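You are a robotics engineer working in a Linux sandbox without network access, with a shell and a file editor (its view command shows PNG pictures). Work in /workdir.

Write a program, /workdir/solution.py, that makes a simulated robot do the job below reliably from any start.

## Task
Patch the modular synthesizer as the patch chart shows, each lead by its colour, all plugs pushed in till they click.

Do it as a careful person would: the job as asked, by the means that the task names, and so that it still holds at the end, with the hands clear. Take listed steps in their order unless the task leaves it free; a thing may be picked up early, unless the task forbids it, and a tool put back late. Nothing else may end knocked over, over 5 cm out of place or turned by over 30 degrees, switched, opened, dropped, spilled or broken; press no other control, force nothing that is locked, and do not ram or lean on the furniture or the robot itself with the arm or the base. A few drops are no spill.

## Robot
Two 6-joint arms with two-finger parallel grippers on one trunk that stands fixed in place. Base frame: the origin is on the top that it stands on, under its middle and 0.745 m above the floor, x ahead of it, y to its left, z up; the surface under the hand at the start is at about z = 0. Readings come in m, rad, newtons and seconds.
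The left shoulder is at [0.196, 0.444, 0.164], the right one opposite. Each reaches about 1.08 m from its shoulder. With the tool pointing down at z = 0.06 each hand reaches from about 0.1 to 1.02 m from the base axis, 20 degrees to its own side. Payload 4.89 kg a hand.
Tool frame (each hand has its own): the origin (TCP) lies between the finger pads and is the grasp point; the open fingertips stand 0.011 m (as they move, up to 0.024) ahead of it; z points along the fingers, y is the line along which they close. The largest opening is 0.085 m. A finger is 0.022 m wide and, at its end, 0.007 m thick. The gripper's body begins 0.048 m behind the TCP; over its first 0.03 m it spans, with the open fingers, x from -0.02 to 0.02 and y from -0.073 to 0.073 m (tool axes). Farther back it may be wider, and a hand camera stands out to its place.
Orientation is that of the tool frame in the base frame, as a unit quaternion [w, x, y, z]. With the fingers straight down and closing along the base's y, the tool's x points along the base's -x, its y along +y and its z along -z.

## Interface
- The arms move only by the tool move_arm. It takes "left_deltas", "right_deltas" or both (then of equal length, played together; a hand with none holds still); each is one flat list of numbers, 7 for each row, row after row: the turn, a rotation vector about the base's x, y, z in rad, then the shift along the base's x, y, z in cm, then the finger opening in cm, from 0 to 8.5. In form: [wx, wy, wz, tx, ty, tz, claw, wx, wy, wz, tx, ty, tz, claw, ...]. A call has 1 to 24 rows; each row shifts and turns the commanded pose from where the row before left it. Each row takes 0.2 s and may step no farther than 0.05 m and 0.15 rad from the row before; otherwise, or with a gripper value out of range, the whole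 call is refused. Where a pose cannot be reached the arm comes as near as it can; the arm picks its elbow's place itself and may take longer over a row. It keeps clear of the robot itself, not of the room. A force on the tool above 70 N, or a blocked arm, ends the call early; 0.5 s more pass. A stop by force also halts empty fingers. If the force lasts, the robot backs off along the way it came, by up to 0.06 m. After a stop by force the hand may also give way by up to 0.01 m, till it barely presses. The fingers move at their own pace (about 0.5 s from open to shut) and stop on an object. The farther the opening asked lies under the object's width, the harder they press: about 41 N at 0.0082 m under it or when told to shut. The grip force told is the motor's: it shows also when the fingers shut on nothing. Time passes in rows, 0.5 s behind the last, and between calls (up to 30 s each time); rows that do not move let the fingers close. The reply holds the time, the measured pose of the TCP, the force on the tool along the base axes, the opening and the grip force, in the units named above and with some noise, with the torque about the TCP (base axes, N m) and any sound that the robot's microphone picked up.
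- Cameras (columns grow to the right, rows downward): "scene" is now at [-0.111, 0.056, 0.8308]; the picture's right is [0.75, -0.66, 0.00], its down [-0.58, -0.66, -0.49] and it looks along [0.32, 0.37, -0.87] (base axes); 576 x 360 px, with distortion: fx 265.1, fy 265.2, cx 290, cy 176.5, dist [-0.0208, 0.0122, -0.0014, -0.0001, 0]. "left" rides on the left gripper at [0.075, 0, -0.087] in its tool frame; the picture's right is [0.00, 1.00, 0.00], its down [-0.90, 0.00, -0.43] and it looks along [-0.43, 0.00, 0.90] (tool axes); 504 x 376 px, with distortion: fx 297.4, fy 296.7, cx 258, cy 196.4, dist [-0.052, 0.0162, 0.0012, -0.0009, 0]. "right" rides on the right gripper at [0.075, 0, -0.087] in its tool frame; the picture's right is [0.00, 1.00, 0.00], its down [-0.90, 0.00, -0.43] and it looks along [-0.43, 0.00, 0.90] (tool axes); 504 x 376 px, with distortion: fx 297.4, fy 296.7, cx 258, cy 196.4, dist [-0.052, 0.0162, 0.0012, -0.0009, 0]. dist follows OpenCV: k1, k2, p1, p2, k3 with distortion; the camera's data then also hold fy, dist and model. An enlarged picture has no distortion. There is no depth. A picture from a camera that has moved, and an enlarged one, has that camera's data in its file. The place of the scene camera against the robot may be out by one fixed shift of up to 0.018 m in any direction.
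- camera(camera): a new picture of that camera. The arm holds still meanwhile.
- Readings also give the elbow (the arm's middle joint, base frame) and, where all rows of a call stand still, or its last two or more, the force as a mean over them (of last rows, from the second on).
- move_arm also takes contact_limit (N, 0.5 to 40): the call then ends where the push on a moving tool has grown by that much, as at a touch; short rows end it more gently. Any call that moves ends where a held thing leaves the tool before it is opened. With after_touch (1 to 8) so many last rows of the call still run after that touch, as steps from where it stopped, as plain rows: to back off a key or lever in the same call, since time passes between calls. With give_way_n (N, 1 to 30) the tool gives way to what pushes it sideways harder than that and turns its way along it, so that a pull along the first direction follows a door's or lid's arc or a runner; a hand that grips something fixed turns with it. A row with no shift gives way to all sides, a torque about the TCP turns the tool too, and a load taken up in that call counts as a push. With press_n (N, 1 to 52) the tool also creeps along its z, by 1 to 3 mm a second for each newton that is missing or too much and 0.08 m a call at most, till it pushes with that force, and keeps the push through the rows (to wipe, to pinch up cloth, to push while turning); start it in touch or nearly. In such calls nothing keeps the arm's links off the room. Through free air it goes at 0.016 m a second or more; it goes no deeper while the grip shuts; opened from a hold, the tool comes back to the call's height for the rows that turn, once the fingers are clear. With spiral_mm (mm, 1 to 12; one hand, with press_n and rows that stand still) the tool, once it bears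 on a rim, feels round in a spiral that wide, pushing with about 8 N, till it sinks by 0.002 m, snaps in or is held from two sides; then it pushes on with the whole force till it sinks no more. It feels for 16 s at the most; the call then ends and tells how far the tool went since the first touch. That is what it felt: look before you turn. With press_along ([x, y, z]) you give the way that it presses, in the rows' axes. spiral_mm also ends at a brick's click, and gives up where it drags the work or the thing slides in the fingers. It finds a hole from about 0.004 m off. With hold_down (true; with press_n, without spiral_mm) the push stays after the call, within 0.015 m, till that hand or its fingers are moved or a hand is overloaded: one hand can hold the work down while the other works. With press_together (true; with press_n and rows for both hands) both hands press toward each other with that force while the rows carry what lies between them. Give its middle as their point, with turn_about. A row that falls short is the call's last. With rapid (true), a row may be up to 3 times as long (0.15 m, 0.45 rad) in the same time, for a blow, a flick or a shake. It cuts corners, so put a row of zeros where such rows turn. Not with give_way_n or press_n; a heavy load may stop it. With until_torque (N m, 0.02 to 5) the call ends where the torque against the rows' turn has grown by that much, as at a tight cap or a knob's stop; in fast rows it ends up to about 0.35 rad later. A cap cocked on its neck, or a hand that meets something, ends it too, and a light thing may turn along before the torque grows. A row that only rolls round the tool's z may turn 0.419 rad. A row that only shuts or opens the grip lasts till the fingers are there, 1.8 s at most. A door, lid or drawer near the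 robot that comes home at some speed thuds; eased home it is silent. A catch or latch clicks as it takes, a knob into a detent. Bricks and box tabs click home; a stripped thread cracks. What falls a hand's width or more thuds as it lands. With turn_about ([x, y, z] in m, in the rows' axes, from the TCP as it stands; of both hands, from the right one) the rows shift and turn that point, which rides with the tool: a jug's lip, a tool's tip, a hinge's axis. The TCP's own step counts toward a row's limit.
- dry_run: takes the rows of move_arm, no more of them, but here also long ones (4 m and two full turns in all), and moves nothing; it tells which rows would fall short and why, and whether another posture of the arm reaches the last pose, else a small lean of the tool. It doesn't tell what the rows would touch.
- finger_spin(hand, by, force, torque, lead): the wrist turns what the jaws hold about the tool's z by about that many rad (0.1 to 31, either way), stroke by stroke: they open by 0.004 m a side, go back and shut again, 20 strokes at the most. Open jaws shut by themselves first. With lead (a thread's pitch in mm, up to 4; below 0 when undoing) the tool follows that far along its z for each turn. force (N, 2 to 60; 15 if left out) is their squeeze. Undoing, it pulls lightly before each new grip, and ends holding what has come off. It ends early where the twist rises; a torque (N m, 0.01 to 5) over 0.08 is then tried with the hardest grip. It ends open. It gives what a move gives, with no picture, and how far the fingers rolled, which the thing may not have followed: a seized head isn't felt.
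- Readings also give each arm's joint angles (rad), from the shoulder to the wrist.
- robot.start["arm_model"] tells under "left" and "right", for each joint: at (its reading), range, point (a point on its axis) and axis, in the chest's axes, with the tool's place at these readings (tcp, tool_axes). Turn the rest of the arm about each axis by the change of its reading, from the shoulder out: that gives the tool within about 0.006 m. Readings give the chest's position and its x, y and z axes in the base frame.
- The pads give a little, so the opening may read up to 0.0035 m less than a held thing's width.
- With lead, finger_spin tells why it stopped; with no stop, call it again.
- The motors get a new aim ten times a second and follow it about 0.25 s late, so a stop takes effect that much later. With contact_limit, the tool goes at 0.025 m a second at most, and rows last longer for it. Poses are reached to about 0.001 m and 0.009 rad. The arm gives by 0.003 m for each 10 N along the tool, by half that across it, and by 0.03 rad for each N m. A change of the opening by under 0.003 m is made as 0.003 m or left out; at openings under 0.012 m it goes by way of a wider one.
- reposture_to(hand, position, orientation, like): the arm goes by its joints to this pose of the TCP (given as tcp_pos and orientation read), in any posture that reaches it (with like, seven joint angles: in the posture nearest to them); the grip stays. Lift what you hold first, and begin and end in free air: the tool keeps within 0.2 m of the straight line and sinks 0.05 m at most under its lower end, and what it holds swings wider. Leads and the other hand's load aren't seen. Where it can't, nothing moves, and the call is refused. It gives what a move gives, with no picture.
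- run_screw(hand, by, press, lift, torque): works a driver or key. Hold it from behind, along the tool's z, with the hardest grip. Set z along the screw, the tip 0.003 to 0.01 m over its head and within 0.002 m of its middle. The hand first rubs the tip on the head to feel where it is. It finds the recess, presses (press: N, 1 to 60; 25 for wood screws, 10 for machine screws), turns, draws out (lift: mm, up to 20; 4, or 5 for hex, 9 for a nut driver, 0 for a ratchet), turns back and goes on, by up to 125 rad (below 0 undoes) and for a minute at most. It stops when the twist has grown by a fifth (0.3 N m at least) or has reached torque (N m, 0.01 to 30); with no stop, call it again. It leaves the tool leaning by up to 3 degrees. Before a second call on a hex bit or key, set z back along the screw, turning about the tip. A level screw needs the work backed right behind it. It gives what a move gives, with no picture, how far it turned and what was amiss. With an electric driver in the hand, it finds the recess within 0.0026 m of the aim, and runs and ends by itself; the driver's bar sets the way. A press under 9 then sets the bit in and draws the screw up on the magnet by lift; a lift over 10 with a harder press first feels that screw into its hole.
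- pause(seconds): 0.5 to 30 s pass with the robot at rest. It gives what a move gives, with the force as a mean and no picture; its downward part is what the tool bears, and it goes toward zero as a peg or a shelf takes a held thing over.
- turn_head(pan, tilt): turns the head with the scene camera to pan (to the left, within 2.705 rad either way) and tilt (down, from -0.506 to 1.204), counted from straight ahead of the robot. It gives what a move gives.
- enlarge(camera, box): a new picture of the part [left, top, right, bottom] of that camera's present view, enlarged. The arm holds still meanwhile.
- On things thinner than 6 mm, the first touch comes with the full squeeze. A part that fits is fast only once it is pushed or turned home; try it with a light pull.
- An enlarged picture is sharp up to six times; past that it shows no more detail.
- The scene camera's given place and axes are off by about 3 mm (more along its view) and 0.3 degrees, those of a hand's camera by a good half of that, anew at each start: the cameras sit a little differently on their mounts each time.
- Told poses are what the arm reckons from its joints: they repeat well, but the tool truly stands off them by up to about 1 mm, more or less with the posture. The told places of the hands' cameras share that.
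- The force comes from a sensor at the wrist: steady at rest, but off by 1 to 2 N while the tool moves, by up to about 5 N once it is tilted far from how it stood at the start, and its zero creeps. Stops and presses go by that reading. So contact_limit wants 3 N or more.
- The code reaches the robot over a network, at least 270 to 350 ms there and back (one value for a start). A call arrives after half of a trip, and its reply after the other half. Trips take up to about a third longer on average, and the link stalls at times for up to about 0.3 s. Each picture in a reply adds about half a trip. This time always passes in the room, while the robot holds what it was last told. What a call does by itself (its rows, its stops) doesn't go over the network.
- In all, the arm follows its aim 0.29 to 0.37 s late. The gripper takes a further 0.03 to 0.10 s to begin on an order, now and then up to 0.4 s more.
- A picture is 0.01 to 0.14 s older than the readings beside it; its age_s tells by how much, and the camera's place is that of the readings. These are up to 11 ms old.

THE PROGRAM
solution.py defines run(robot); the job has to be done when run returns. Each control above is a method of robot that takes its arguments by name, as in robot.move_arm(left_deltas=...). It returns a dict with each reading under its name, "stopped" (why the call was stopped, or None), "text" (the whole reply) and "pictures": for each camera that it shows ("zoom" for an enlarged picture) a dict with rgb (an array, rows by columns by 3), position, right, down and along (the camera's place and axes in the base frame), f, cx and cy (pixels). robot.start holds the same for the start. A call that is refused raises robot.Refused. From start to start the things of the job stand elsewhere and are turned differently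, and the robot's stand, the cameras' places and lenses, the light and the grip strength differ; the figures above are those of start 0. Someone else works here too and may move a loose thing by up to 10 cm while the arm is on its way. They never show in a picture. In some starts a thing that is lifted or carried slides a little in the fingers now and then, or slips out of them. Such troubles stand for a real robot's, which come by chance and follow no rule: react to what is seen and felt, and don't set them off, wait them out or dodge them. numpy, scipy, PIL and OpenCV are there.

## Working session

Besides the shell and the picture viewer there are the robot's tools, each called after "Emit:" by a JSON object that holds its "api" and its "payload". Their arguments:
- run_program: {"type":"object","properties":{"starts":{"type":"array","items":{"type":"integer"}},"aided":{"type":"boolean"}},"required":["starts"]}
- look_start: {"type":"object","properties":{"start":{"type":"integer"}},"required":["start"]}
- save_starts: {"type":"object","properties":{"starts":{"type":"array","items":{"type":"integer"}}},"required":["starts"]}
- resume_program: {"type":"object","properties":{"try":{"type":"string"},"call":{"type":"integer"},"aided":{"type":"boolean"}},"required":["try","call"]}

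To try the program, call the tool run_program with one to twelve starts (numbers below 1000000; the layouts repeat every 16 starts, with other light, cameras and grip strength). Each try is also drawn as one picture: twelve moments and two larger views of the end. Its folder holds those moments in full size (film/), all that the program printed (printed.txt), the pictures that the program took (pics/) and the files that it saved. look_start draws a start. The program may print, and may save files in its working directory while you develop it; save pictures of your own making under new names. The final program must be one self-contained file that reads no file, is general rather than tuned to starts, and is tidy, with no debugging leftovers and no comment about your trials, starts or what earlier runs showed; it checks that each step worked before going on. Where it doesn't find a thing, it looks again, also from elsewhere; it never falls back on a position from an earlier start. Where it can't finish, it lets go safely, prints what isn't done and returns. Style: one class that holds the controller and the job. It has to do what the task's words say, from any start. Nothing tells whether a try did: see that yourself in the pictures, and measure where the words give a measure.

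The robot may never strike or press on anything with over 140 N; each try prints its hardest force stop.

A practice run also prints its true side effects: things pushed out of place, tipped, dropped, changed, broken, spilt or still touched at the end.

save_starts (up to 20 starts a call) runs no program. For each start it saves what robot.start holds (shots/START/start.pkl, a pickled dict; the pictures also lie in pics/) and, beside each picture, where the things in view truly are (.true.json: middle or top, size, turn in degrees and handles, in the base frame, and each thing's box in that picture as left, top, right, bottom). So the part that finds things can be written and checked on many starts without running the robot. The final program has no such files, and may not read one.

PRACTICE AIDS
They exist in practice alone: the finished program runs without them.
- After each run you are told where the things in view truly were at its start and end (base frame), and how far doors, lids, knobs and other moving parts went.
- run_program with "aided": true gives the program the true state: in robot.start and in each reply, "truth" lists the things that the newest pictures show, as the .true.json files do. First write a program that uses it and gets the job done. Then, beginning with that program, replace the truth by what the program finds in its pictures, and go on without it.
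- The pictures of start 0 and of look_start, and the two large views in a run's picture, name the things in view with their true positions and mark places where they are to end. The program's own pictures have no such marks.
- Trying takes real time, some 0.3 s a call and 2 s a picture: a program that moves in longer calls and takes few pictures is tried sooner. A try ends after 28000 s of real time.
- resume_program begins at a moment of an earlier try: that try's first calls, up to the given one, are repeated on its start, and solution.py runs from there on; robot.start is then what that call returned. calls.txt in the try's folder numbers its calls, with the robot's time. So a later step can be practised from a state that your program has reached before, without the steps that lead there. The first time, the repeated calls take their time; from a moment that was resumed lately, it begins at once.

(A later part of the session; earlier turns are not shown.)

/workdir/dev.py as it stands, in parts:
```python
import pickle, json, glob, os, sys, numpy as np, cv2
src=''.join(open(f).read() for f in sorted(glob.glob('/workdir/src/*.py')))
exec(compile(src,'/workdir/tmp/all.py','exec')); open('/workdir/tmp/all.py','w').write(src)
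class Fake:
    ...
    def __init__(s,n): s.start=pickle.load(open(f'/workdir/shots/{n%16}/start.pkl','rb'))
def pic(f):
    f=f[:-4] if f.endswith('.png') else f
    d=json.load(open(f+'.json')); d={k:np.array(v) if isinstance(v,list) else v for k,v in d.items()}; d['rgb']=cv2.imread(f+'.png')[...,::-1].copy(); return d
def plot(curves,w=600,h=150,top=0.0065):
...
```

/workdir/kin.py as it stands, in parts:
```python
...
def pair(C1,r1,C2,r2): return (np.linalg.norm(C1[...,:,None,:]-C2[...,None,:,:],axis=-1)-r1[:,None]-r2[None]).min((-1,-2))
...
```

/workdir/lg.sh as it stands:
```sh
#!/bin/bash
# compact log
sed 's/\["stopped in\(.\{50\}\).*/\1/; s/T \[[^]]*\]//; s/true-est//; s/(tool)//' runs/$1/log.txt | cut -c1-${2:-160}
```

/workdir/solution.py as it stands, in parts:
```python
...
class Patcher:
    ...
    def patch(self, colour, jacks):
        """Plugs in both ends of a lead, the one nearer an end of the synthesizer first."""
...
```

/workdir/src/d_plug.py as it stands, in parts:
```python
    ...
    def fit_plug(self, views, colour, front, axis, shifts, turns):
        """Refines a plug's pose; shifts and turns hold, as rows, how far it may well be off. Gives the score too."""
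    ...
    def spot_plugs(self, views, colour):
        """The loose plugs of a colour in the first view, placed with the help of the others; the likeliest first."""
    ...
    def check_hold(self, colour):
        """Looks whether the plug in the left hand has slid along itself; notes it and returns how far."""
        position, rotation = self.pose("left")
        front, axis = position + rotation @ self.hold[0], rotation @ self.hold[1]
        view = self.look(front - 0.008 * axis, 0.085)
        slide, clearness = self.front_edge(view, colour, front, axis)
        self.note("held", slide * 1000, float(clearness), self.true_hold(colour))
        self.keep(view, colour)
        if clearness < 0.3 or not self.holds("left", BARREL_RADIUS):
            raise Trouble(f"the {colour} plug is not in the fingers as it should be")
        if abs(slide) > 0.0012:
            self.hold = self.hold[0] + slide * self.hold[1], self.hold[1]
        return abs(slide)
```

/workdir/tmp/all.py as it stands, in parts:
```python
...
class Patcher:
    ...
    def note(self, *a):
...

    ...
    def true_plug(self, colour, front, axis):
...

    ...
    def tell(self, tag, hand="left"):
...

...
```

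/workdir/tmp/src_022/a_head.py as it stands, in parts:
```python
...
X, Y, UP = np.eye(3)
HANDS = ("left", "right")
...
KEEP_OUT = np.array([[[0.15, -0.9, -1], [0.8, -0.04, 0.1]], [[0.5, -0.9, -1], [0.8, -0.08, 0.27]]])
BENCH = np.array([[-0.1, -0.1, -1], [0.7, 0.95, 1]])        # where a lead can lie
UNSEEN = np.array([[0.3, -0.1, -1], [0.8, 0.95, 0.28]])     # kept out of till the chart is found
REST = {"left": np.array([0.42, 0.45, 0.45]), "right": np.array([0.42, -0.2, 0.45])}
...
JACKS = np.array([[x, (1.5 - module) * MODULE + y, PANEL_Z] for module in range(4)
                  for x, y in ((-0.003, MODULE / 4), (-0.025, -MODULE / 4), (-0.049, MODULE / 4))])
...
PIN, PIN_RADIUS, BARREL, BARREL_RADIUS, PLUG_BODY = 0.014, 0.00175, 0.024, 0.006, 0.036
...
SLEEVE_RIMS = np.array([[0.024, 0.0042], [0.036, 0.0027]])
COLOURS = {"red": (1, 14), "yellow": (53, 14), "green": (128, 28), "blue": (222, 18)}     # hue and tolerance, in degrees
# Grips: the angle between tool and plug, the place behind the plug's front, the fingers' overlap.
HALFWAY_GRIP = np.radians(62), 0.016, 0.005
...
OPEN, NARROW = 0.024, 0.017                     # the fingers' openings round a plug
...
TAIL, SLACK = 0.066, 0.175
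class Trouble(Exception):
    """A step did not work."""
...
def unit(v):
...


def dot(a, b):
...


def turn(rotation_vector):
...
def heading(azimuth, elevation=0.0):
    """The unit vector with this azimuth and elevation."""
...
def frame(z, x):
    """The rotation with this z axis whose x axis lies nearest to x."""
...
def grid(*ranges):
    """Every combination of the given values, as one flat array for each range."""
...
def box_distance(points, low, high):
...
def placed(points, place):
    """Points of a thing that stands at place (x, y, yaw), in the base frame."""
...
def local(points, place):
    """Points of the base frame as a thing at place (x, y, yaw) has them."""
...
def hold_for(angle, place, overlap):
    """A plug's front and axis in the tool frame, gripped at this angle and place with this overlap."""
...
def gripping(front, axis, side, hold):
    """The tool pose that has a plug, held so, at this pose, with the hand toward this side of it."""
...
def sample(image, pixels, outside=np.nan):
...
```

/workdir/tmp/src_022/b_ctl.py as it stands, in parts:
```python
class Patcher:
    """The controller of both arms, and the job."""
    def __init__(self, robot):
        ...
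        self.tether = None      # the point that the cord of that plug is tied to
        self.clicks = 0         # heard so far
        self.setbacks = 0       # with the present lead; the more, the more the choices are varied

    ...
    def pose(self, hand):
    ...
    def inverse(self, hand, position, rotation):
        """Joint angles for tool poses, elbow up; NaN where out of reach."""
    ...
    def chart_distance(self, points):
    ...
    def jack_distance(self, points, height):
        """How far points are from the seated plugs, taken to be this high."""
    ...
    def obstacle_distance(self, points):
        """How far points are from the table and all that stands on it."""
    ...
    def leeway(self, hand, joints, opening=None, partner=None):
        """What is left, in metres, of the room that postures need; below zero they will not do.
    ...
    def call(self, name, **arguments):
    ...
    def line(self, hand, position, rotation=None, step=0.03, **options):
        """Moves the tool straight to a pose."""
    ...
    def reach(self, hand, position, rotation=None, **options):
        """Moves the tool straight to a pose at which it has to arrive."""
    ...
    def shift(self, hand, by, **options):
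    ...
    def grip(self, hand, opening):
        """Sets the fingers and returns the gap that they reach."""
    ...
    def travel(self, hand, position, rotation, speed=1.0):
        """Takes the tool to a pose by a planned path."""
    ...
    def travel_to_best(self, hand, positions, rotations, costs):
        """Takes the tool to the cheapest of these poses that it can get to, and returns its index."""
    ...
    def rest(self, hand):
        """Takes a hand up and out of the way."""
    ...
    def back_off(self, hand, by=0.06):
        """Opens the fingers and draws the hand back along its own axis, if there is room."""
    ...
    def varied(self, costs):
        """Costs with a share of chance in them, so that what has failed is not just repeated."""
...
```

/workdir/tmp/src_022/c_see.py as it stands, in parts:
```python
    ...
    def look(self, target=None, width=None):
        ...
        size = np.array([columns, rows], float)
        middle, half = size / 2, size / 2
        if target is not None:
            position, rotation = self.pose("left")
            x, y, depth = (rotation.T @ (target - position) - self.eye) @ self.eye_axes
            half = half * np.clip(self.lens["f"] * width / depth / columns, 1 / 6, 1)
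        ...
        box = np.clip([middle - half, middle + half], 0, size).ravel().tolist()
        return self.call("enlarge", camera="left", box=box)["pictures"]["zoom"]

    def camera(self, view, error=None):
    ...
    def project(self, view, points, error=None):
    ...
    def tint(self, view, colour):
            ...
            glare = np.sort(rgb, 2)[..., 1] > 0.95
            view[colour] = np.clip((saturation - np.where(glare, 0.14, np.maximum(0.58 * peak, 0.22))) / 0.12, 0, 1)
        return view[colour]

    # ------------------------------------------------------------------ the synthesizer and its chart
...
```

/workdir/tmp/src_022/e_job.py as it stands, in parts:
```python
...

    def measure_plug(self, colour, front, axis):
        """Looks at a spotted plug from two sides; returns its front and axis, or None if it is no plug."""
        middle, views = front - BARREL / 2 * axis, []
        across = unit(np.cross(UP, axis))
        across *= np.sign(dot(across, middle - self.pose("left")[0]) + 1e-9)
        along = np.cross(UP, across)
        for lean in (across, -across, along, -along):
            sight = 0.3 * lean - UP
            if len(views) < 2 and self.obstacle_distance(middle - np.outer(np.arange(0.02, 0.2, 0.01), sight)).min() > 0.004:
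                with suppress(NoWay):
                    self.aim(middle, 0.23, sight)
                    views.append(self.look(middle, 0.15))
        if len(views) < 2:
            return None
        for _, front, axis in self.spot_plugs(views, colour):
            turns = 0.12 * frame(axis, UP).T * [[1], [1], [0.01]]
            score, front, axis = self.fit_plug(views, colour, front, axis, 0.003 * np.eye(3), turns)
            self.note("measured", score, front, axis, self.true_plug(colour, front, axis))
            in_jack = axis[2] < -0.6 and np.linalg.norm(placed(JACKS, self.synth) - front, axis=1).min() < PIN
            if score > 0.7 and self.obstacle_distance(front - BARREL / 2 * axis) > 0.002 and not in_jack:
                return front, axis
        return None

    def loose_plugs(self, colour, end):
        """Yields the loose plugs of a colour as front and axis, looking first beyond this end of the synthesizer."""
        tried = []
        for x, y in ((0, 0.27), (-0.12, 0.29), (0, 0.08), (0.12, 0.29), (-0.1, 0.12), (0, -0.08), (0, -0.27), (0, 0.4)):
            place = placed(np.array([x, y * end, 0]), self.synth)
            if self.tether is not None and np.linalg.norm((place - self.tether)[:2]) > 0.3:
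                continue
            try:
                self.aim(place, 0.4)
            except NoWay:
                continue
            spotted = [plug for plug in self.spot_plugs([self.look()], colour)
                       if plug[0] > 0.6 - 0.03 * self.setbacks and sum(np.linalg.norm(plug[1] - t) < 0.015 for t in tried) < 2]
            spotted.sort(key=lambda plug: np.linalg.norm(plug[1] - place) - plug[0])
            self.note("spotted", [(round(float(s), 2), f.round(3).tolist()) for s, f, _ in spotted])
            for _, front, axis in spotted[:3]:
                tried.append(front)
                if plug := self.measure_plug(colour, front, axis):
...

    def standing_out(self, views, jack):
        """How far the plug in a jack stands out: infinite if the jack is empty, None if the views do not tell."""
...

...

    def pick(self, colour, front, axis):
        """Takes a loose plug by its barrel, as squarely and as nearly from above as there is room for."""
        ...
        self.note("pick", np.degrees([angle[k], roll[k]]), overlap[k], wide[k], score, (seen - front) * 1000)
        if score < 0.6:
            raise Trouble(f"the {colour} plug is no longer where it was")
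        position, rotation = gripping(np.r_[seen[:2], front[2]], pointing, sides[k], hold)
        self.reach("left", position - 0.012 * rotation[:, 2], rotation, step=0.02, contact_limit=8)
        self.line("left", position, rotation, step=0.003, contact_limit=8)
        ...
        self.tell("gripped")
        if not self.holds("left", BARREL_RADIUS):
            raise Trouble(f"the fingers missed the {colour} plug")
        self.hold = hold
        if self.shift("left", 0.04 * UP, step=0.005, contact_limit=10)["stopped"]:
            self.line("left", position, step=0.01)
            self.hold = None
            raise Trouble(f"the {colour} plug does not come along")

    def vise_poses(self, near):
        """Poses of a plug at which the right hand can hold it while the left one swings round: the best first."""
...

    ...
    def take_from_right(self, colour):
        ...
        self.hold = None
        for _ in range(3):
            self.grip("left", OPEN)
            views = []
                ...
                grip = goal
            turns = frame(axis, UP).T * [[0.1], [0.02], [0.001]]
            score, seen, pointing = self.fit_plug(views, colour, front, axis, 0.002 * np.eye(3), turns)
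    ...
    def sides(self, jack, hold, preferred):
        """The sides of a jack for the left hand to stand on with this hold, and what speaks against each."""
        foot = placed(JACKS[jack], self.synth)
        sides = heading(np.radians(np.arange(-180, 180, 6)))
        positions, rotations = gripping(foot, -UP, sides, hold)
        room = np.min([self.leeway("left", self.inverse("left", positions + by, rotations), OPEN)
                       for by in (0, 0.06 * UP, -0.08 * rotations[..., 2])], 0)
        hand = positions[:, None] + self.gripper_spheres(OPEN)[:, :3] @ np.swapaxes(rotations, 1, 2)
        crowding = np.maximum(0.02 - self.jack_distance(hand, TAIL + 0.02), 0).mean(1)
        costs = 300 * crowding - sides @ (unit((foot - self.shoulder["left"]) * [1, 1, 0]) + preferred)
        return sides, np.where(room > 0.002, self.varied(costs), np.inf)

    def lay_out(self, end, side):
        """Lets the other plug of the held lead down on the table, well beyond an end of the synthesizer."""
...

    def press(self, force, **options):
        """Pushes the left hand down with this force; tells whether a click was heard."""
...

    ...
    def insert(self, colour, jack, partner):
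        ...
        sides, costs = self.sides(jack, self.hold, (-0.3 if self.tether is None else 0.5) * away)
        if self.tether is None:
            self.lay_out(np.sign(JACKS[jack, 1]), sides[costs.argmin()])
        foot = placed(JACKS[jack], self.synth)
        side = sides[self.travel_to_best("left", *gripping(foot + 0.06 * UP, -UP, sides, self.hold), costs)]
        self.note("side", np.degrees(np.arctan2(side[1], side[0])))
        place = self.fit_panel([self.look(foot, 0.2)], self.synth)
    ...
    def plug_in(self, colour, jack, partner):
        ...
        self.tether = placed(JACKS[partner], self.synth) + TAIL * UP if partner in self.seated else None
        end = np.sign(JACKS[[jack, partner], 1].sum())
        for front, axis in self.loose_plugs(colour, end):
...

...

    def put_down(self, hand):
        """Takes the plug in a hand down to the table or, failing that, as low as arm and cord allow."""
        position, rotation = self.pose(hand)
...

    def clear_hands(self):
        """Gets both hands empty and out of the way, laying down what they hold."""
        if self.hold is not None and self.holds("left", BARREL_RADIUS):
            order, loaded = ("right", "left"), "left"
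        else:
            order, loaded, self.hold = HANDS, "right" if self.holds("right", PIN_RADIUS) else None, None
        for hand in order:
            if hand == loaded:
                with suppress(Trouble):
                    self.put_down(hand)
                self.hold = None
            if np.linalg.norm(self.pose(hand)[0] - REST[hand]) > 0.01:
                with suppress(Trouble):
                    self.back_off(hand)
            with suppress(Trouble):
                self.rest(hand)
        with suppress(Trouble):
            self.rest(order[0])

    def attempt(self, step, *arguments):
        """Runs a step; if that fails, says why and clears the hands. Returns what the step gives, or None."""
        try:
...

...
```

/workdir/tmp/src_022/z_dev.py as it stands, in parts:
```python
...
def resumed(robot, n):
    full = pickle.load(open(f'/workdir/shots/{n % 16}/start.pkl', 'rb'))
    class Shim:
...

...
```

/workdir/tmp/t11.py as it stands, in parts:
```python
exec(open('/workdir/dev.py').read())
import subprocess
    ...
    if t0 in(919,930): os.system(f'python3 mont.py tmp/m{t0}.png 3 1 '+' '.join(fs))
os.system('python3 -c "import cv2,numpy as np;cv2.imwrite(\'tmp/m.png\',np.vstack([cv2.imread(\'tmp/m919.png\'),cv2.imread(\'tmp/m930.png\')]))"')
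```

```bash
cd /workdir && python3 - <<'E'
import sys; sys.path.insert(0,'/workdir')
from dev import *
c=Patcher(Fake(1)); v=pic('runs/022_start17/pics/372_zoom.png')
o,r=c.ray(v,np.array([[390,178],[500,55],[250,330]])); print(o+r*(-o[2]/r[:,2:]))
E
python3 - <<'E'
def edit(p,a,b):
    p='/workdir/src/'+p; s=open(p).read(); assert s.count(a)==1,(p,a,s.count(a)); open(p,'w').write(s.replace(a,b))
def between(p,a,b,new):
    p='/workdir/src/'+p; s=open(p).read(); i=s.index(a); j=s.index(b,i); open(p,'w').write(s[:i]+new+s[j:])

edit('c_see.py','''        middle, half = size / 2, size / 2
        if target is not None:
            position, rotation = self.pose("left")
''','''        position, rotation = self.pose("left")
        middle, half, depth = size / 2, size / 2, (position + rotation @ self.eye)[2]
        if target is not None:
''')
edit('c_see.py','''        return self.call("enlarge", camera="left", box=box)["pictures"]["zoom"]
''','''        view = self.call("enlarge", camera="left", box=box)["pictures"]["zoom"]
        return dict(view, scale=view["f"] / depth)
''')
edit('c_see.py','''            view[colour] = np.clip((saturation - np.where(glare, 0.14, np.maximum(0.58 * peak, 0.22))) / 0.12, 0, 1)
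        return view[colour]
''','''            tint = np.clip((saturation - np.where(glare, 0.14, np.maximum(0.58 * peak, 0.22))) / 0.12, 0, 1)
            view[colour] = np.maximum(tint, self.highlights((value > 0.95) & (tint < 0.8), tint > 0.5, view["scale"]))
        return view[colour]

    @staticmethod
    def highlights(pale, coloured, scale):
        """Those pale patches that fit on a plug and that its colour borders on for a good part."""
        count, patches, stats, _ = cv2.connectedComponentsWithStats(pale.astype(np.uint8))
        grown = cv2.dilate(patches.astype(np.float32), np.ones((3, 3))).astype(int)
        border = (grown > 0) & ~pale
        bordered = np.bincount(grown[border], coloured[border] - 0.35, count) > 0
        return (bordered & (stats[:, cv2.CC_STAT_AREA] < 0.0004 * scale ** 2))[patches]
''')
edit('d_plug.py','''        if clearness < 0.3 or not self.holds("left", BARREL_RADIUS):
            raise Trouble(f"the {colour} plug is not in the fingers as it should be")
        if abs(slide) > 0.0012:
            self.hold = self.hold[0] + slide * self.hold[1], self.hold[1]
        return abs(slide)
''','''        if not self.holds("left", BARREL_RADIUS):
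            raise Trouble(f"the {colour} plug has slipped from the fingers")
        if clearness < 0.35 or abs(slide) < 0.0012:
            return 0.0
        self.hold = self.hold[0] + slide * self.hold[1], self.hold[1]
        return abs(slide)
''')
edit('b_ctl.py','''        self.clicks = 0 ''','''        self.end = 1            # the end of the synthesizer at which the present lead lies: 1 or -1 along its y
        self.clutter = np.zeros((0, 3))     # points of the table on which other leads lie
        self.balked = False     # whether the last try to pick a plug up has failed
        self.clicks = 0 ''')

between('e_job.py','    def measure_plug','    def standing_out','''    def measure_plug(self, colour, front, axis):
        """Looks at a spotted plug from two sides or more; returns its front, its axis and the views, or None."""
        middle, rated = front - BARREL / 2 * axis, []
        across = unit(np.cross(UP, axis))
        across *= np.sign(dot(across, middle - self.pose("left")[0]) + 1e-9)
        along = np.cross(UP, across)
        for lean in (across, -across, along, -along):
            sight = 0.3 * lean - UP
            if self.obstacle_distance(middle - np.outer(np.arange(0.02, 0.2, 0.01), sight)).min() < 0.004:
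                continue
            try:
                self.aim(middle, 0.23, sight)
            except NoWay:
                continue
            view = self.look(middle, 0.15)
            rated.append((max([plug[0] for plug in self.spot_plugs([view], colour)], default=0), view))
            rated.sort(key=lambda pair: -pair[0])
            if len(rated) < 2:
                continue
            views = [view for _, view in rated[:2]]
            for _, front, axis in self.spot_plugs(views, colour):
                turns = 0.12 * frame(axis, UP).T * [[1], [1], [0.01]]
                score, front, axis = self.fit_plug(views, colour, front, axis, 0.003 * np.eye(3), turns)
                self.note("measured", score, front, axis, self.true_plug(colour, front, axis))
                in_jack = axis[2] < -0.6 and np.linalg.norm(placed(JACKS, self.synth) - front, axis=1).min() < PIN
                if score > 0.7 and self.obstacle_distance(front - BARREL / 2 * axis) > 0.002 and not in_jack:
                    return front, axis, views
            if rated[0][0] < 0.6:
                break
        return None

    def note_clutter(self, view, colour):
        """Notes where a view has the leads of other colours lying."""
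        others = np.max([self.tint(view, other) for other in COLOURS if other != colour], 0)
        origin, rays = self.ray(view, np.argwhere(others > 0.5)[:, ::-1])
        points = origin - rays * origin[2] / np.minimum(rays[:, 2:], -0.1)
        self.clutter = np.unique(np.vstack([self.clutter, points[box_distance(points, *BENCH) < 0].round(2)]), axis=0)

    def loose_plugs(self, colour):
        """Yields the loose plugs of a colour as measured, looking first beyond their end of the synthesizer."""
        def in_reach(point, margin):
            return self.tether is None or np.linalg.norm((point - self.tether)[:2]) < SLACK + TAIL + margin

        tried, self.clutter = [], np.zeros((0, 3))
        for x, y in ((0, 0.27), (-0.12, 0.29), (0, 0.08), (0.12, 0.29), (-0.1, 0.12), (0, -0.08), (0, -0.27), (0, 0.4)):
            place = placed(np.array([x, y * self.end, 0]), self.synth)
            if not in_reach(place, 0.06):
                continue
            try:
                self.aim(place, 0.4)
            except NoWay:
                continue
            view = self.look()
            self.note_clutter(view, colour)
            spotted = [(score, front, axis) for score, front, axis in self.spot_plugs([view], colour)
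                       if score > 0.6 - 0.03 * self.setbacks and in_reach(front, 0.1)
                       and sum(np.linalg.norm(front - other) < 0.015 for other in tried) < 2]
            spotted.sort(key=lambda plug: np.linalg.norm(plug[1] - place) - plug[0])
            self.note("spotted", [(round(float(s), 2), f.round(3).tolist()) for s, f, _ in spotted])
            for _, front, axis in spotted[:3]:
                tried.append(front)
                if plug := self.measure_plug(colour, front, axis):
                    yield plug

''')

between('e_job.py','    def pick(self','    def vise_poses','''    def crowding(self, front, axis, views, place):
        """How much lies in the way of fingers that come down on a plug this far behind its front, from 0 to 1."""
        back, aside = grid(place + np.linspace(-0.011, 0.011, 9), np.outer([1, -1], [0.0095, 0.0125, 0.0155, 0.0185]).ravel())
        points = front - np.outer(back, axis) + np.outer(aside, unit(np.cross(UP, axis)))
        return np.max([sample(self.tint(view, colour), self.project(view, points), 0)
                       for view in views for colour in COLOURS], 0).mean()

    def pick(self, colour, front, axis, place):
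        """Lifts a loose plug, gripped this far behind its front, as squarely and as nearly from above as there is room for."""
        angle, roll, overlap = grid(np.radians([90, 82, 74, 66, 58, 50, 98, 106]),
                                    np.radians([0, 5, -5, 10, -10, 15, -15, 20, -20, 30, -30, 45, -45, 90, -90, 135, -135, 180]),
                                    (0.008, 0.006, 0.0046, 0.0035, 0.0025, 0.0015, 0.0005, -0.001))
        bite = overlap + 0.006 * np.abs(np.cos(angle)) - 0.002 * (place > BARREL)
        hold = hold_for(angle, place, overlap)
        sides = turn(roll[:, None] * axis) @ frame(axis, UP)[:, 0]
        positions, rotations = gripping(front, axis, sides, hold)
        above = positions - 0.07 * rotations[..., 2]
        joints = self.inverse("left", np.array([positions, above]), np.array([rotations] * 2))
        wide, narrow = (self.leeway("left", joints, opening).min(0) > 0 for opening in (OPEN, NARROW))
        costs = (np.abs(angle - np.pi / 2) + np.arccos(-rotations[:, 2, 2].clip(-1, 1))
                 + 300 * np.maximum(0.006 - bite, 0) + 0.3 * ~wide)
        costs[~narrow | (bite < 0.0012)] = np.inf
        k = self.travel_to_best("left", above, rotations, self.varied(costs))
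        hold = hold[0][k], hold[1][k]
        self.claw["left"] = OPEN if wide[k] else NARROW
        view = self.look(front - BARREL / 2 * axis, 0.1)
        score, seen, pointing = self.fit_plug([view], colour, front, axis, np.diag([0.002, 0.002, 0.0002]),
                                              np.diag([0.01, 0.01, 0.05]))
        self.note("pick", place, np.degrees([angle[k], roll[k]]), overlap[k], wide[k], score, (seen - front) * 1000)
        if score < 0.3:
            raise Trouble(f"the {colour} plug is no longer where it was")
        if score > 0.6:
            front, axis = np.r_[seen[:2], front[2]], pointing
        position, rotation = gripping(front, axis, sides[k], hold)
        self.balked = place == PICK
        self.reach("left", position - 0.012 * rotation[:, 2], rotation, step=0.02, contact_limit=8)
        self.line("left", position, rotation, step=0.003, contact_limit=8)
        if dot(position - self.pose("left")[0], rotation[:, 2]) > 0.003:
            raise Trouble(f"the fingers do not get round the {colour} plug")
        gap = self.grip("left", 0)
        self.tell("gripped")
        if not (self.holds("left", BARREL_RADIUS) if place == PICK else gap > 0.0015):
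            raise Trouble(f"the fingers missed the {colour} plug")
        self.hold = hold
        if self.shift("left", 0.04 * UP, step=0.005, contact_limit=10)["stopped"]:
            self.line("left", position, step=0.01)
            self.hold = None
            raise Trouble(f"the {colour} plug does not come along")
        self.balked = False

    def move_aside(self, colour, front, axis, views):
        """Takes an awkwardly placed plug wherever the fingers get at it, and lays it in the clear. False if they don't."""
        places = np.array([0.008, 0.03, 0.042, 0.054])
        crowding = np.array([self.crowding(front, axis, views, place) for place in places])
        self.note("aside", crowding)
        for place in places[self.varied(4 * crowding + 3 * np.abs(places - 0.03)).argsort()]:
            try:
                self.pick(colour, front, axis, place)
            except NoWay:
                continue
            self.put_down("left")
            return True
        return False

    def fetch(self, colour, may_move=True):
        """Finds a loose plug of a colour and picks it up by its barrel."""
        for front, axis, views in self.loose_plugs(colour):
            awkward = may_move and (self.balked or self.crowding(front, axis, views, PICK) > 0.05)
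            if awkward and self.move_aside(colour, front, axis, views):
                return self.fetch(colour, False)
            with suppress(NoWay):
                return self.pick(colour, front, axis, PICK)
            if may_move and not awkward and self.move_aside(colour, front, axis, views):
                return self.fetch(colour, False)
        raise Trouble(f"no {colour} plug is found within reach")

    def clearings(self):
        """Places beyond the synthesizer's end at which to lay a plug down, and what speaks against each."""
        x, y = grid(np.arange(-0.1, 0.09, 0.02), (0.3, 0.27, 0.24, 0.21))
        spots, nearer = (placed(np.column_stack([x, (y - by) * self.end, 0 * x]), self.synth) for by in (0, 0.05))
        room = np.linalg.norm(np.array([spots, nearer])[:, :, None] - self.clutter, axis=-1).min((0, 2), initial=1)
        room = np.minimum(room, self.chart_distance(spots) - 0.02)
        return spots, self.varied(20 * np.maximum(0.055 - room, 0) + 2 * np.abs(x - 0.02) + 15 * (0.3 - y))

    def put_down(self, hand):
        """Lays the plug in a hand in the clear, its pin pointing away, or as near to that as arm and cord allow."""
        spots, costs = self.clearings()
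        k, height, azimuth, slope = grid(costs.argsort(), (0.02, 0.04, 0.07, 0.11), np.radians(np.arange(0, 360, 40)), (0, 0.4, 0.9))
        axes = heading(azimuth, -slope if hand == "left" else slope + 0.3)
        fronts = spots[k] + np.outer(height, UP) + BARREL / 2 * axes
        positions, rotations = gripping(fronts, axes, UP, self.hold) if hand == "left" else self.vise_pose(fronts, axes)
        joints = self.inverse(hand, positions, rotations)
        costs = (costs[k] + 10 * height + 0.3 * slope + 0.2 * np.abs(joints - self.joints(hand)).max(1)
                 - 0.5 * axes @ heading(self.synth[2] + self.end * np.pi / 2))
        if self.tether is not None:
            costs += 100 * np.maximum(np.linalg.norm(fronts - TAIL * axes - self.tether, axis=1) - SLACK, 0)
        best = costs.argsort()[:1200]
        best = best[self.leeway(hand, joints[best]) > 0.003]
        self.travel_to_best(hand, positions[best], rotations[best], costs[best])
        position, rotation = self.pose(hand)
        drops = position - np.outer(np.arange(0, 0.06, 0.004), UP)
        free = self.leeway(hand, self.inverse(hand, drops, np.array([rotation] * len(drops)))) > 0.003
        self.line(hand, drops[max(np.logical_and.accumulate(free).sum() - 1, 0)], step=0.01, contact_limit=5)
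        self.note("put down", self.pose(hand)[0], local(self.pose(hand)[0], self.synth))
        self.hold = None
        self.back_off(hand)

''')
edit('e_job.py','''            turns = frame(axis, UP).T * [[0.1], [0.02], [0.001]]''','''            turns = frame(axis, UP).T * [[0.1], [0.004], [0.001]]''')
edit('e_job.py','''            if score < 0.6:
                continue
            front, axis = seen, pointing
''','''            if score > 0.6:
                front, axis = seen - SHADOW * UP, pointing
''')
between('e_job.py','    def lay_out','    def press(self','''    def lay_out(self, side, posture):
        """Lets the other plug of the held lead down in the clear, with the hand turned much as it will be at the jack."""
        spots, costs = self.clearings()
        k, swing = grid(np.arange(len(spots)), (0, 0.3, -0.3, 0.6, -0.6, 1.2, -1.2))
        sides = turn(np.outer(swing, UP)) @ side
        positions, rotations = gripping(spots[k] + np.array([[0.26 * UP], [0.12 * UP]]), -UP, sides, self.hold)
        joints = self.inverse("left", positions, np.array([rotations] * 2))
        costs = costs[k] + 0.3 * np.abs(swing) + 2 * (np.abs(joints - posture).max((0, 2)) > 3)
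        costs[self.leeway("left", joints).min(0) < 0.005] = np.inf
        with suppress(NoWay):
            best = self.travel_to_best("left", positions[0], rotations, costs)
            self.note("lay out", local(spots[k[best]], self.synth), swing[best], costs[best])
            self.travel("left", positions[1, best], rotations[best])

''')
edit('e_job.py','''        if self.tether is None:
            self.lay_out(np.sign(JACKS[jack, 1]), sides[costs.argmin()])
        foot = placed(JACKS[jack], self.synth)
        side = sides[self.travel_to_best("left", *gripping(foot + 0.06 * UP, -UP, sides, self.hold), costs)]
''','''        foot = placed(JACKS[jack], self.synth)
        positions, rotations = gripping(foot + 0.06 * UP, -UP, sides, self.hold)
        if self.tether is None:
            self.lay_out(sides[costs.argmin()], self.inverse("left", positions, rotations)[costs.argmin()])
        side = sides[self.travel_to_best("left", positions, rotations, costs)]
''')
between('e_job.py','        end = np.sign(JACKS[[jack, partner]','        for _ in range(3):\n            self.pass_to','''        self.end = np.sign(JACKS[[jack, partner], 1].sum())
        self.fetch(colour)
        near = placed(np.array([0.02, 0.27 * self.end, 0.22]), self.synth) if self.tether is None else self.tether + 0.1 * UP
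''')
between('e_job.py','''    def put_down(self, hand):
        """Takes the plug in a hand down''','    def attempt','''    def clear_hands(self):
        """Gets both hands empty and out of the way, laying down what they hold."""
        if self.hold is not None and self.claw["left"] == 0 and self.state["left_finger_gap"] > 0.0015:
            order, loaded = ("right", "left"), "left"
        else:
            order, loaded, self.hold = HANDS, "right" if self.holds("right", PIN_RADIUS) else None, None
        for hand in order:
            with suppress(Trouble):
                if hand == loaded:
                    self.put_down(hand)
            if hand == "left":
                self.hold = None
            with suppress(Trouble):
                if self.claw[hand] == 0 or self.pose(hand)[0][2] < REST[hand][2] - 0.01:
                    self.back_off(hand)
            with suppress(Trouble):
                self.rest(hand)
        with suppress(Trouble):
            self.rest(order[0])

''')
edit('a_head.py','''# Grips: the angle''','''SHADOW = 0.0006         # a plug seems so much higher while the right hand's fingers shade its front
PICK = 0.013            # the place behind its front at which a plug is picked up
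# Grips: the angle''')
edit('e_job.py','''        crowding = np.maximum(0.02 - self.jack_distance(hand, TAIL + 0.02), 0).mean(1)
        costs = 300 * crowding''','''        in_cords = np.maximum(0.02 - self.jack_distance(hand, TAIL + 0.02), 0).mean(1)
        costs = 300 * in_cords''')
s=open('/workdir/dev.py').read()
s=s.replace("[...,::-1].copy(); return d","[...,::-1].copy(); d['scale']=d['f']/(depth or d['position'][2]); return d").replace("def pic(f):","def pic(f,depth=None):")
open('/workdir/dev.py','w').write(s)
E
python3 tmp/t1.py | head -0; cat > tmp/t1.py <<'E'
import sys; sys.path.insert(0,'/workdir')
from dev import *
import pickle
c=Patcher(Fake(1)); c.__dict__.update(pickle.load(open('runs/022_start17/state319.pkl','rb')))
ims=[]
for a,b in((375,378),(388,391),(403,407)):
    V=[pic(f'runs/022_start17/pics/{k}_zoom.png') for k in (a,b)]
    print(c.spot_plugs(V,'yellow'),[c.spot_plugs([v],'yellow') for v in V])
import subprocess
fs=[f'runs/022_start17/pics/{k}_zoom.png' for k in (375,388,403,382)]+subprocess.getoutput('python3 pk.py 022_start17 376 381').split()[-2:]+subprocess.getoutput('python3 pk.py 022_start17 459 463').split()[-2:]
for k,f in enumerate(fs):
    v=pic(f,0.13 if k>3 else None); ims.append(np.hstack([v['rgb'],np.repeat((c.tint(v,'yellow')*255).astype(np.uint8)[...,None],3,2)]))
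cv2.imwrite('tmp/m.png',cv2.resize(np.vstack([np.hstack(ims[k:k+2]) for k in (0,2,4,6)]),None,fx=.7,fy=.7)[...,::-1])
E
python3 tmp/t1.py
```

```text
[[0.2119 0.8558 0.    ]
 [0.006  0.8505 0.    ]
 [0.5246 0.8588 0.    ]]
[(np.float64(0.8799339913659625), array([0.2666, 0.6645, 0.011 ]), array([0.5  , 0.866, 0.   ]))] [[(np.float64(1.0), array([0.2656, 0.6658, 0.006 ]), array([0.5  , 0.866, 0.   ]))], [(np.float64(1.0), array([0.2637, 0.6657, 0.006 ]), array([0.309 , 0.9511, 0.    ]))]]
[(np.float64(0.8942099097702239), array([0.2662, 0.6643, 0.011 ]), array([0.5  , 0.866, 0.   ]))] [[(np.float64(0.9904301365216572), array([0.2647, 0.6646, 0.006 ]), array([0.5  , 0.866, 0.   ]))], [(np.float64(1.0), array([0.2644, 0.667 , 0.006 ]), array([0.309 , 0.9511, 0.    ]))]]
[] [[], [(np.float64(0.9923451774650149), array([0.2633, 0.6651, 0.006 ]), array([0.309 , 0.9511, 0.    ]))]]Exception ignored on flushing sys.stdout:
BrokenPipeError: [Errno 32] Broken pipe
```

View /workdir/tmp/m.png

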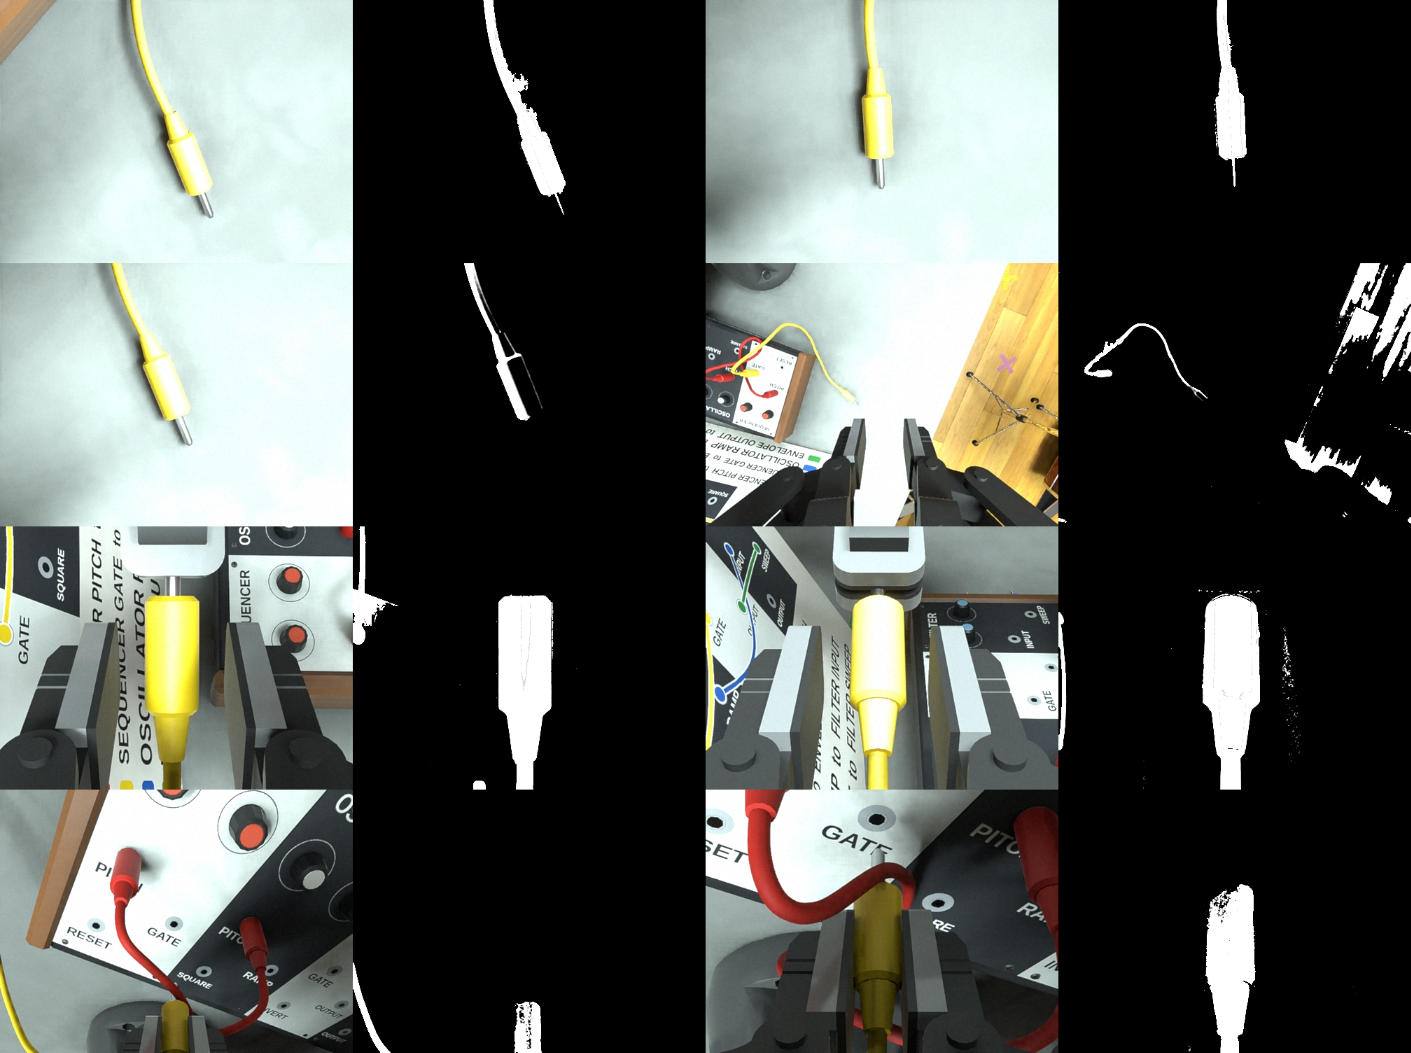

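Emit:
{"api": "save_starts", "payload": {"starts": [17,19,26,28,31]}}

```text
shots/17: start.pkl, pics/000_scene.true.json, pics/000_right.true.json, pics/000_left.true.json
shots/19: start.pkl, pics/000_scene.true.json, pics/000_right.true.json, pics/000_left.true.json
shots/26: start.pkl, pics/000_scene.true.json, pics/000_right.true.json, pics/000_left.true.json
shots/28: start.pkl, pics/000_scene.true.json, pics/000_right.true.json, pics/000_left.true.json
shots/31: start.pkl, pics/000_scene.true.json, pics/000_right.true.json, pics/000_left.true.json
```

```bash
cd /workdir && sed -i 's/"yellow": (53, 14)/"yellow": (51, 15)/; s/\[0.7, 0.95, 1\]\])  /[0.7, 0.9, 1]])   /' src/a_head.py && sed -i "s#/workdir/shots/{n % 16}/start.pkl#/workdir/shots/{n}/start.pkl#" src/z_dev.py && cat > exp8.py <<'E'
CASES=[('022_start19',357,'blue',[4,9]),('022_start26',343,'blue',[4,9]),('022_start28',423,'blue',[4,9]),('022_start17',319,'yellow',[1,6]),('022_start31',351,'blue',[4,9])]
def run(robot):
    def t(c): return abs(float([l for l in open(f'/workdir/runs/{c[0]}/log.txt') if l.strip().endswith(f'call {c[1]}')][0][1:].split(']')[0])-robot.start['time'])
    r,call,colour,jacks=min(CASES,key=t)
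    c=resumed(robot,int(r.split('start')[1])); c.__dict__.update(pickle.load(open(f'/workdir/runs/{r}/state{call}.pkl','rb')))
    c.save=lambda:None
    try: c.patch(colour,jacks)
    except Capped: print('CAPPED',c.seated)
E
./mk.sh exp8.py; grep BENCH src/a_head.py; sed -n 357,359p runs/022_start19/calls.txt | cut -c1-100; python3 -m pyflakes solution.py 2>&1 | head
```

```text
BENCH = np.array([[-0.1, -0.1, -1], [0.7, 0.9, 1]])         # where a lead can lie
357 613.0 s move_arm
358 613.3 s dry_run
359 619.0 s move_arm
python3.13: No module named pyflakes
```

Emit:
{"api": "resume_program", "payload": {"try": "022_start19", "call": 357, "aided": true}}

```text
start 19: the program ran to its end; ended at 742 s after 76 calls; force stops 0; side effects: none; picture: runs/024_start19/film.png
truly, at the start (base frame, m): red synthesizer lead middle [0.152, 0.574, 0.003]; red jack plug middle [0.152, 0.671, 0.006], turned 16.0 degrees; yellow synthesizer lead middle [0.341, 0.607, 0.002]; yellow jack plug middle [0.331, 0.69, 0.006], turned 166.0 degrees; yellow jack plug middle [0.381, 0.678, 0.006], turned -14.0 degrees; blue synthesizer lead middle [0.077, 0.212, 0.003]; blue jack plug middle [0.098, 0.117, 0.006], turned -151.0 degrees; blue jack plug middle [0.144, 0.142, 0.006], turned -152.0 degrees; green synthesizer lead middle [0.31, 0.212, 0.003]; green jack plug middle [0.323, 0.116, 0.006], turned 21.0 degrees; green jack plug middle [0.371, 0.137, 0.006], turned -155.0 degrees; longest diffuser block middle [0.315, -0.125, 0.048], turned -90.0 degrees; medium diffuser block middle [0.39, -0.2, 0.026], turned -90.0 degrees; long diffuser block middle [0.24, -0.125, 0.037], turned -90.0 degrees; medium diffuser block middle [0.315, -0.2, 0.026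], turned -90.0 degrees; patch chart middle [0.526, 0.509, 0.133], turned -86.0 degrees
truly, at the end (base frame, m): red synthesizer lead middle [0.242, 0.508, 0.074]; red jack plug middle [0.275, 0.48, 0.066], turned -149.0 degrees; red jack plug middle [0.263, 0.555, 0.066], turned -149.0 degrees; yellow synthesizer lead middle [0.246, 0.477, 0.125]; yellow jack plug middle [0.246, 0.514, 0.069], turned 163.0 degrees; yellow jack plug middle [0.286, 0.405, 0.066], turned 165.0 degrees; blue synthesizer lead middle [0.281, 0.396, 0.086]; blue jack plug middle [0.258, 0.439, 0.066], turned 48.0 degrees; green synthesizer lead middle [0.316, 0.218, 0.003]; green jack plug middle [0.32, 0.125, 0.006], turned -159.0 degrees; green jack plug middle [0.374, 0.135, 0.006], turned -159.0 degrees; modular synthesizer middle [0.287, 0.424, 0.034], turned -81.0 degrees; patch chart middle [0.526, 0.509, 0.133], turned -86.0 degrees; long diffuser block middle [0.39, -0.275, 0.037], turned -90.0 degrees; longest diffuser block middle [0.315, -0.125, 0.048], turned -90.0 degrees; medium diffuser block middle [0.39, -0.2, 0.026], turned -90.0 degrees
```

```bash
cd /workdir; ./lg.sh 024_start19 170; ./lg.sh 022_start19 170 | awk '/===== yellow 1/{f=1} /===== blue/{f=0} f' | grep -v -E "spotted|legend|call|vise \["
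```

```text
[613] ===== blue 4
[620] panel [286.1704 423.1095 151.8455] 15 15 0.0897
[620] legend [1. 1. 1. 1.]
[626] spotted [(0.95, [0.334, 0.116, 0.006])]
[631] measured 1.0 [0.3345 0.1141 0.0057] [-0.2574 -0.9553 -0.1451] ('', [-0.3, -0.6, -0.3], 'tilt', 84, 82)
[631] aside [0.3345 0.0668 0.2107 0.2484]
[636] pick 0.03 [82.  0.] 0.008 True 1.0 [ 0.0985  0.5193 -0.0396]
[643] gripped [0.3433 0.1428 0.0269] F [-0.1, -0.9, 0.0]  gap 0.0117 37.3 []
[649] put down [0.2349 0.1523 0.0424] [-0.0916 -0.2599  0.0424]
[656] spotted [(0.78, [0.216, 0.139, 0.006])]
[663] measured 1.0 [0.2179 0.1381 0.006 ] [-0.8011 -0.5896 -0.1031] ('', [0.3, -0.6, -0.1], 'tilt', 85, 84)
[667] pick 0.013 [82.  0.] 0.0046 True 1.0 [0.2918 0.2816 0.0042]
[674] gripped [0.2293 0.1462 0.0269] F [-0.1, -0.5, -0.2]  gap 0.0117 37.4 []
[680] vise [0.32 0.35 0.24] [ 0.     -0.9888  0.1494]
[685] held -0.7 0.9645 ('', [0.0, -0.5, -0.6], 'tilt', 100, 99)
[690] vise [0.32   0.3216 0.2451] F [-2.8, -4.1, 2.9]  gap 0.0035 32.3 []
[696] in vise 0.941 [ 1.8315  0.109  -1.0982] [0.3614 0.09   0.    ] ('', [-0.3, -2.2, -0.9], 'tilt', 99, 99)
[699] regripped [0.3192 0.3853 0.2423] F [-2.9, -0.3, -2.3]  gap 0.0117 37.8 []
[702] held 0.8 0.8688 ('', [0.3, 0.1, 2.1], 'tilt', 99, 99)
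[713] side 30.0
[713] panel [285.7959 423.6603 149.8011] 5 7 0.2317
[716] held 0.2 0.614 ('', [-0.8, 0.0, 1.9], 'tilt', 1, 0)
[717] hover [0.2582 0.4388 0.055 ] ('', [-1.2, -1.8, -2.0], 'tilt', 1, 0)
[720] entered [0.2646 0.4421 0.0998] F [-0.8, 0.1, -1.5]  gap 0.0117 37.5  row 10 (left hand): the force on the tool changed
[730] pressed 12 {'spiral_mm': 4} [0.2643 0.4435 0.0953] F [-0.7, -1.3, -0.3]  gap 0.0117 38.0 ['the left tool went since the first touch: [-0.0001, 0.0014, -0.0044]', 's
[732] pressed 20 {} [0.2649 0.4438 0.094 ] F [-4.4, -3.5, 19.4]  gap 0.0117 37.6 []
[734] pressed 30 {} [0.2653 0.4437 0.0898] F [-4.0, -7.7, 27.9]  gap 0.0117 37.5 ['heard: snap']
[737] pressed 4 {} [0.2649 0.4435 0.0899] F [0.4, -3.1, 2.9]  gap 0.0117 37.7 []
[224] ===== yellow 1
[229] panel [285.8667 422.7484 152.3336] 18 18 0.055
[239] measured 1.0 [0.3332 0.7003 0.0069] [ 0.2358  0.9718 -0.0068] ('', [0.4, 0.4, -1.0], 'tilt', 90, 90)
[246] pick [90.  0.] 0.0046 True 1.0 [-0.0631  0.5439 -0.0176]
[254] gripped [0.3308 0.688  0.0269] F [-0.2, 0.0, 0.4]  gap 0.0121 37.3 []
[271] held 0.1 0.9622 ('', [0.4, -0.7, 0.2], 'tilt', 111, 110)
[282] in vise 1.0 [0.8367 0.1035 0.1335] [ 0.1278  3.5426 -0.    ] ('', [0.8, -0.2, -0.4], 'tilt', 111, 114)
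[285] regripped [0.3276 0.6226 0.2032] F [-1.8, -0.2, -1.3]  gap 0.0121 37.2 []
[289] held -0.1 0.9346 ('', [-0.4, -0.2, 0.9], 'tilt', 111, 114)
[304] side 48.0
[304] panel [285.5612 423.3064 151.7393] 9 10 0.1121
[307] held -6.7 0.3757 ('', [-0.6, 0.1, 0.4], 'tilt', 3, 0)
[321] held 7.0 0.8732 ('', [2.7, 0.0, 6.2], 'tilt', 96, 99)
[333] in vise 0.9375 [-0.1122  0.2086 -0.3039] [0.6097 1.5005 0.    ] ('', [0.2, -0.9, 0.2], 'tilt', 99, 100)
[336] regripped [0.3553 0.5886 0.2113] F [-2.8, -0.3, -1.8]  gap 0.0121 37.8 []
[339] held -0.0 0.9346 ('', [0.5, -0.3, 0.8], 'tilt', 99, 100)
[354] side -30.0
[354] panel [285.7597 423.6645 151.3939] 6 6 0.038
[356] held -0.0 0.8251 ('', [0.4, 0.4, 1.2], 'tilt', 3, 0)
[357] hover [0.2467 0.5141 0.055 ] ('', [0.3, -0.1, -1.0], 'tilt', 3, 0)
[360] entered [0.2521 0.5107 0.0986] F [-1.1, 0.2, -0.7]  gap 0.0117 37.8  row 12 (left hand): the force on the tool changed
[363] pressed 20 {} [0.2528 0.5109 0.0932] F [-5.5, -2.6, 18.3]  gap 0.0117 37.9 []
[365] pressed 30 {} [0.2532 0.5109 0.0918] F [-8.6, -4.3, 29.7]  gap 0.0117 37.8 []
[368] pressed 40 {} [0.2535 0.5105 0.0899] F [-9.3, -4.2, 39.1]  gap 0.0117 37.5 []
[370] pressed 4 {} [0.2529 0.511  0.0903] F [-2.5, -1.2, 4.1]  gap 0.0117 37.6 []
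[384] took seated [0.2517 0.5193 0.1108] F [-3.0, -0.4, 2.7]  gap 0.0064 36.5 []
[386] pressed 25 {} [0.2525 0.5207 0.1103] F [-4.6, -3.0, 26.0]  gap 0.0064 36.3 []
[388] pressed 35 {} [0.2526 0.5211 0.1099] F [-5.4, -4.3, 34.8]  gap 0.0068 36.9 []
[391] pressed 45 {} [0.253  0.5215 0.1045] F [-6.1, -1.0, 42.0]  gap 0.0073 38.0 ['heard: snap']
[393] pressed 4 {} [0.252  0.5204 0.108 ] F [-2.6, 2.3, 11.0]  gap 0.0073 37.8 []
[399] ===== yellow 6
[407] panel [285.8838 422.9721 152.1909] 17 17 0.1082
[416] measured 1.0 [0.1919 0.7536 0.0057] [-0.2845  0.9586 -0.0089] ('', [0.0, -0.0, 0.2], 'tilt', 90, 89)
[421] pick [90.  0.] 0.0046 True 1.0 [ 0.3078 -0.3034 -0.0161]
[428] gripped [0.1961 0.7416 0.0252] F [-0.4, -0.2, 0.6]  gap 0.0117 38.0 []
[446] held -1.4 0.9394 ('', [-0.5, 0.3, -0.4], 'tilt', 99, 99)
[457] in vise 1.0 [ 2.12   -0.1211  0.093 ] [ 0.0557  3.0289 -0.    ] ('', [0.0, -1.0, -0.4], 'tilt', 99, 102)
[460] regripped [0.3075 0.5053 0.2417] F [-2.7, -1.1, -1.8]  gap 0.0117 37.7 []
[463] held 0.1 0.9408 ('', [-1.1, -0.6, 1.5], 'tilt', 99, 102)
[475] side -30.0
[475] panel [285.8914 424.135  151.3546] 11 11 0.0581
[477] held -0.9 0.9417 ('', [-1.1, 0.1, 1.1], 'tilt', 3, 0)
[479] hover [0.2858 0.4049 0.055 ] ('', [-0.8, 1.1, -1.0], 'tilt', 3, 0)
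[481] entered [0.2922 0.4013 0.1049] F [-0.3, -0.4, 0.8]  gap 0.0117 37.9  row 7 (left hand): the force on the tool changed 
[485] pressed 12 {'spiral_mm': 4} [0.2938 0.4004 0.096 ] F [-1.1, -0.2, 1.0]  gap 0.0117 38.3 ['the left tool went since the first touch: [0.0013, -0.0009, -0.009]', 'sto
[487] pressed 20 {} [0.2941 0.4003 0.0932] F [-5.1, -1.6, 18.0]  gap 0.0117 38.3 []
[490] pressed 30 {} [0.2943 0.4002 0.0902] F [-7.8, -1.4, 28.3]  gap 0.0117 37.3 ['heard: snap']
[492] pressed 4 {} [0.294  0.4003 0.0903] F [-2.0, -0.3, 4.8]  gap 0.0117 37.7 []
```

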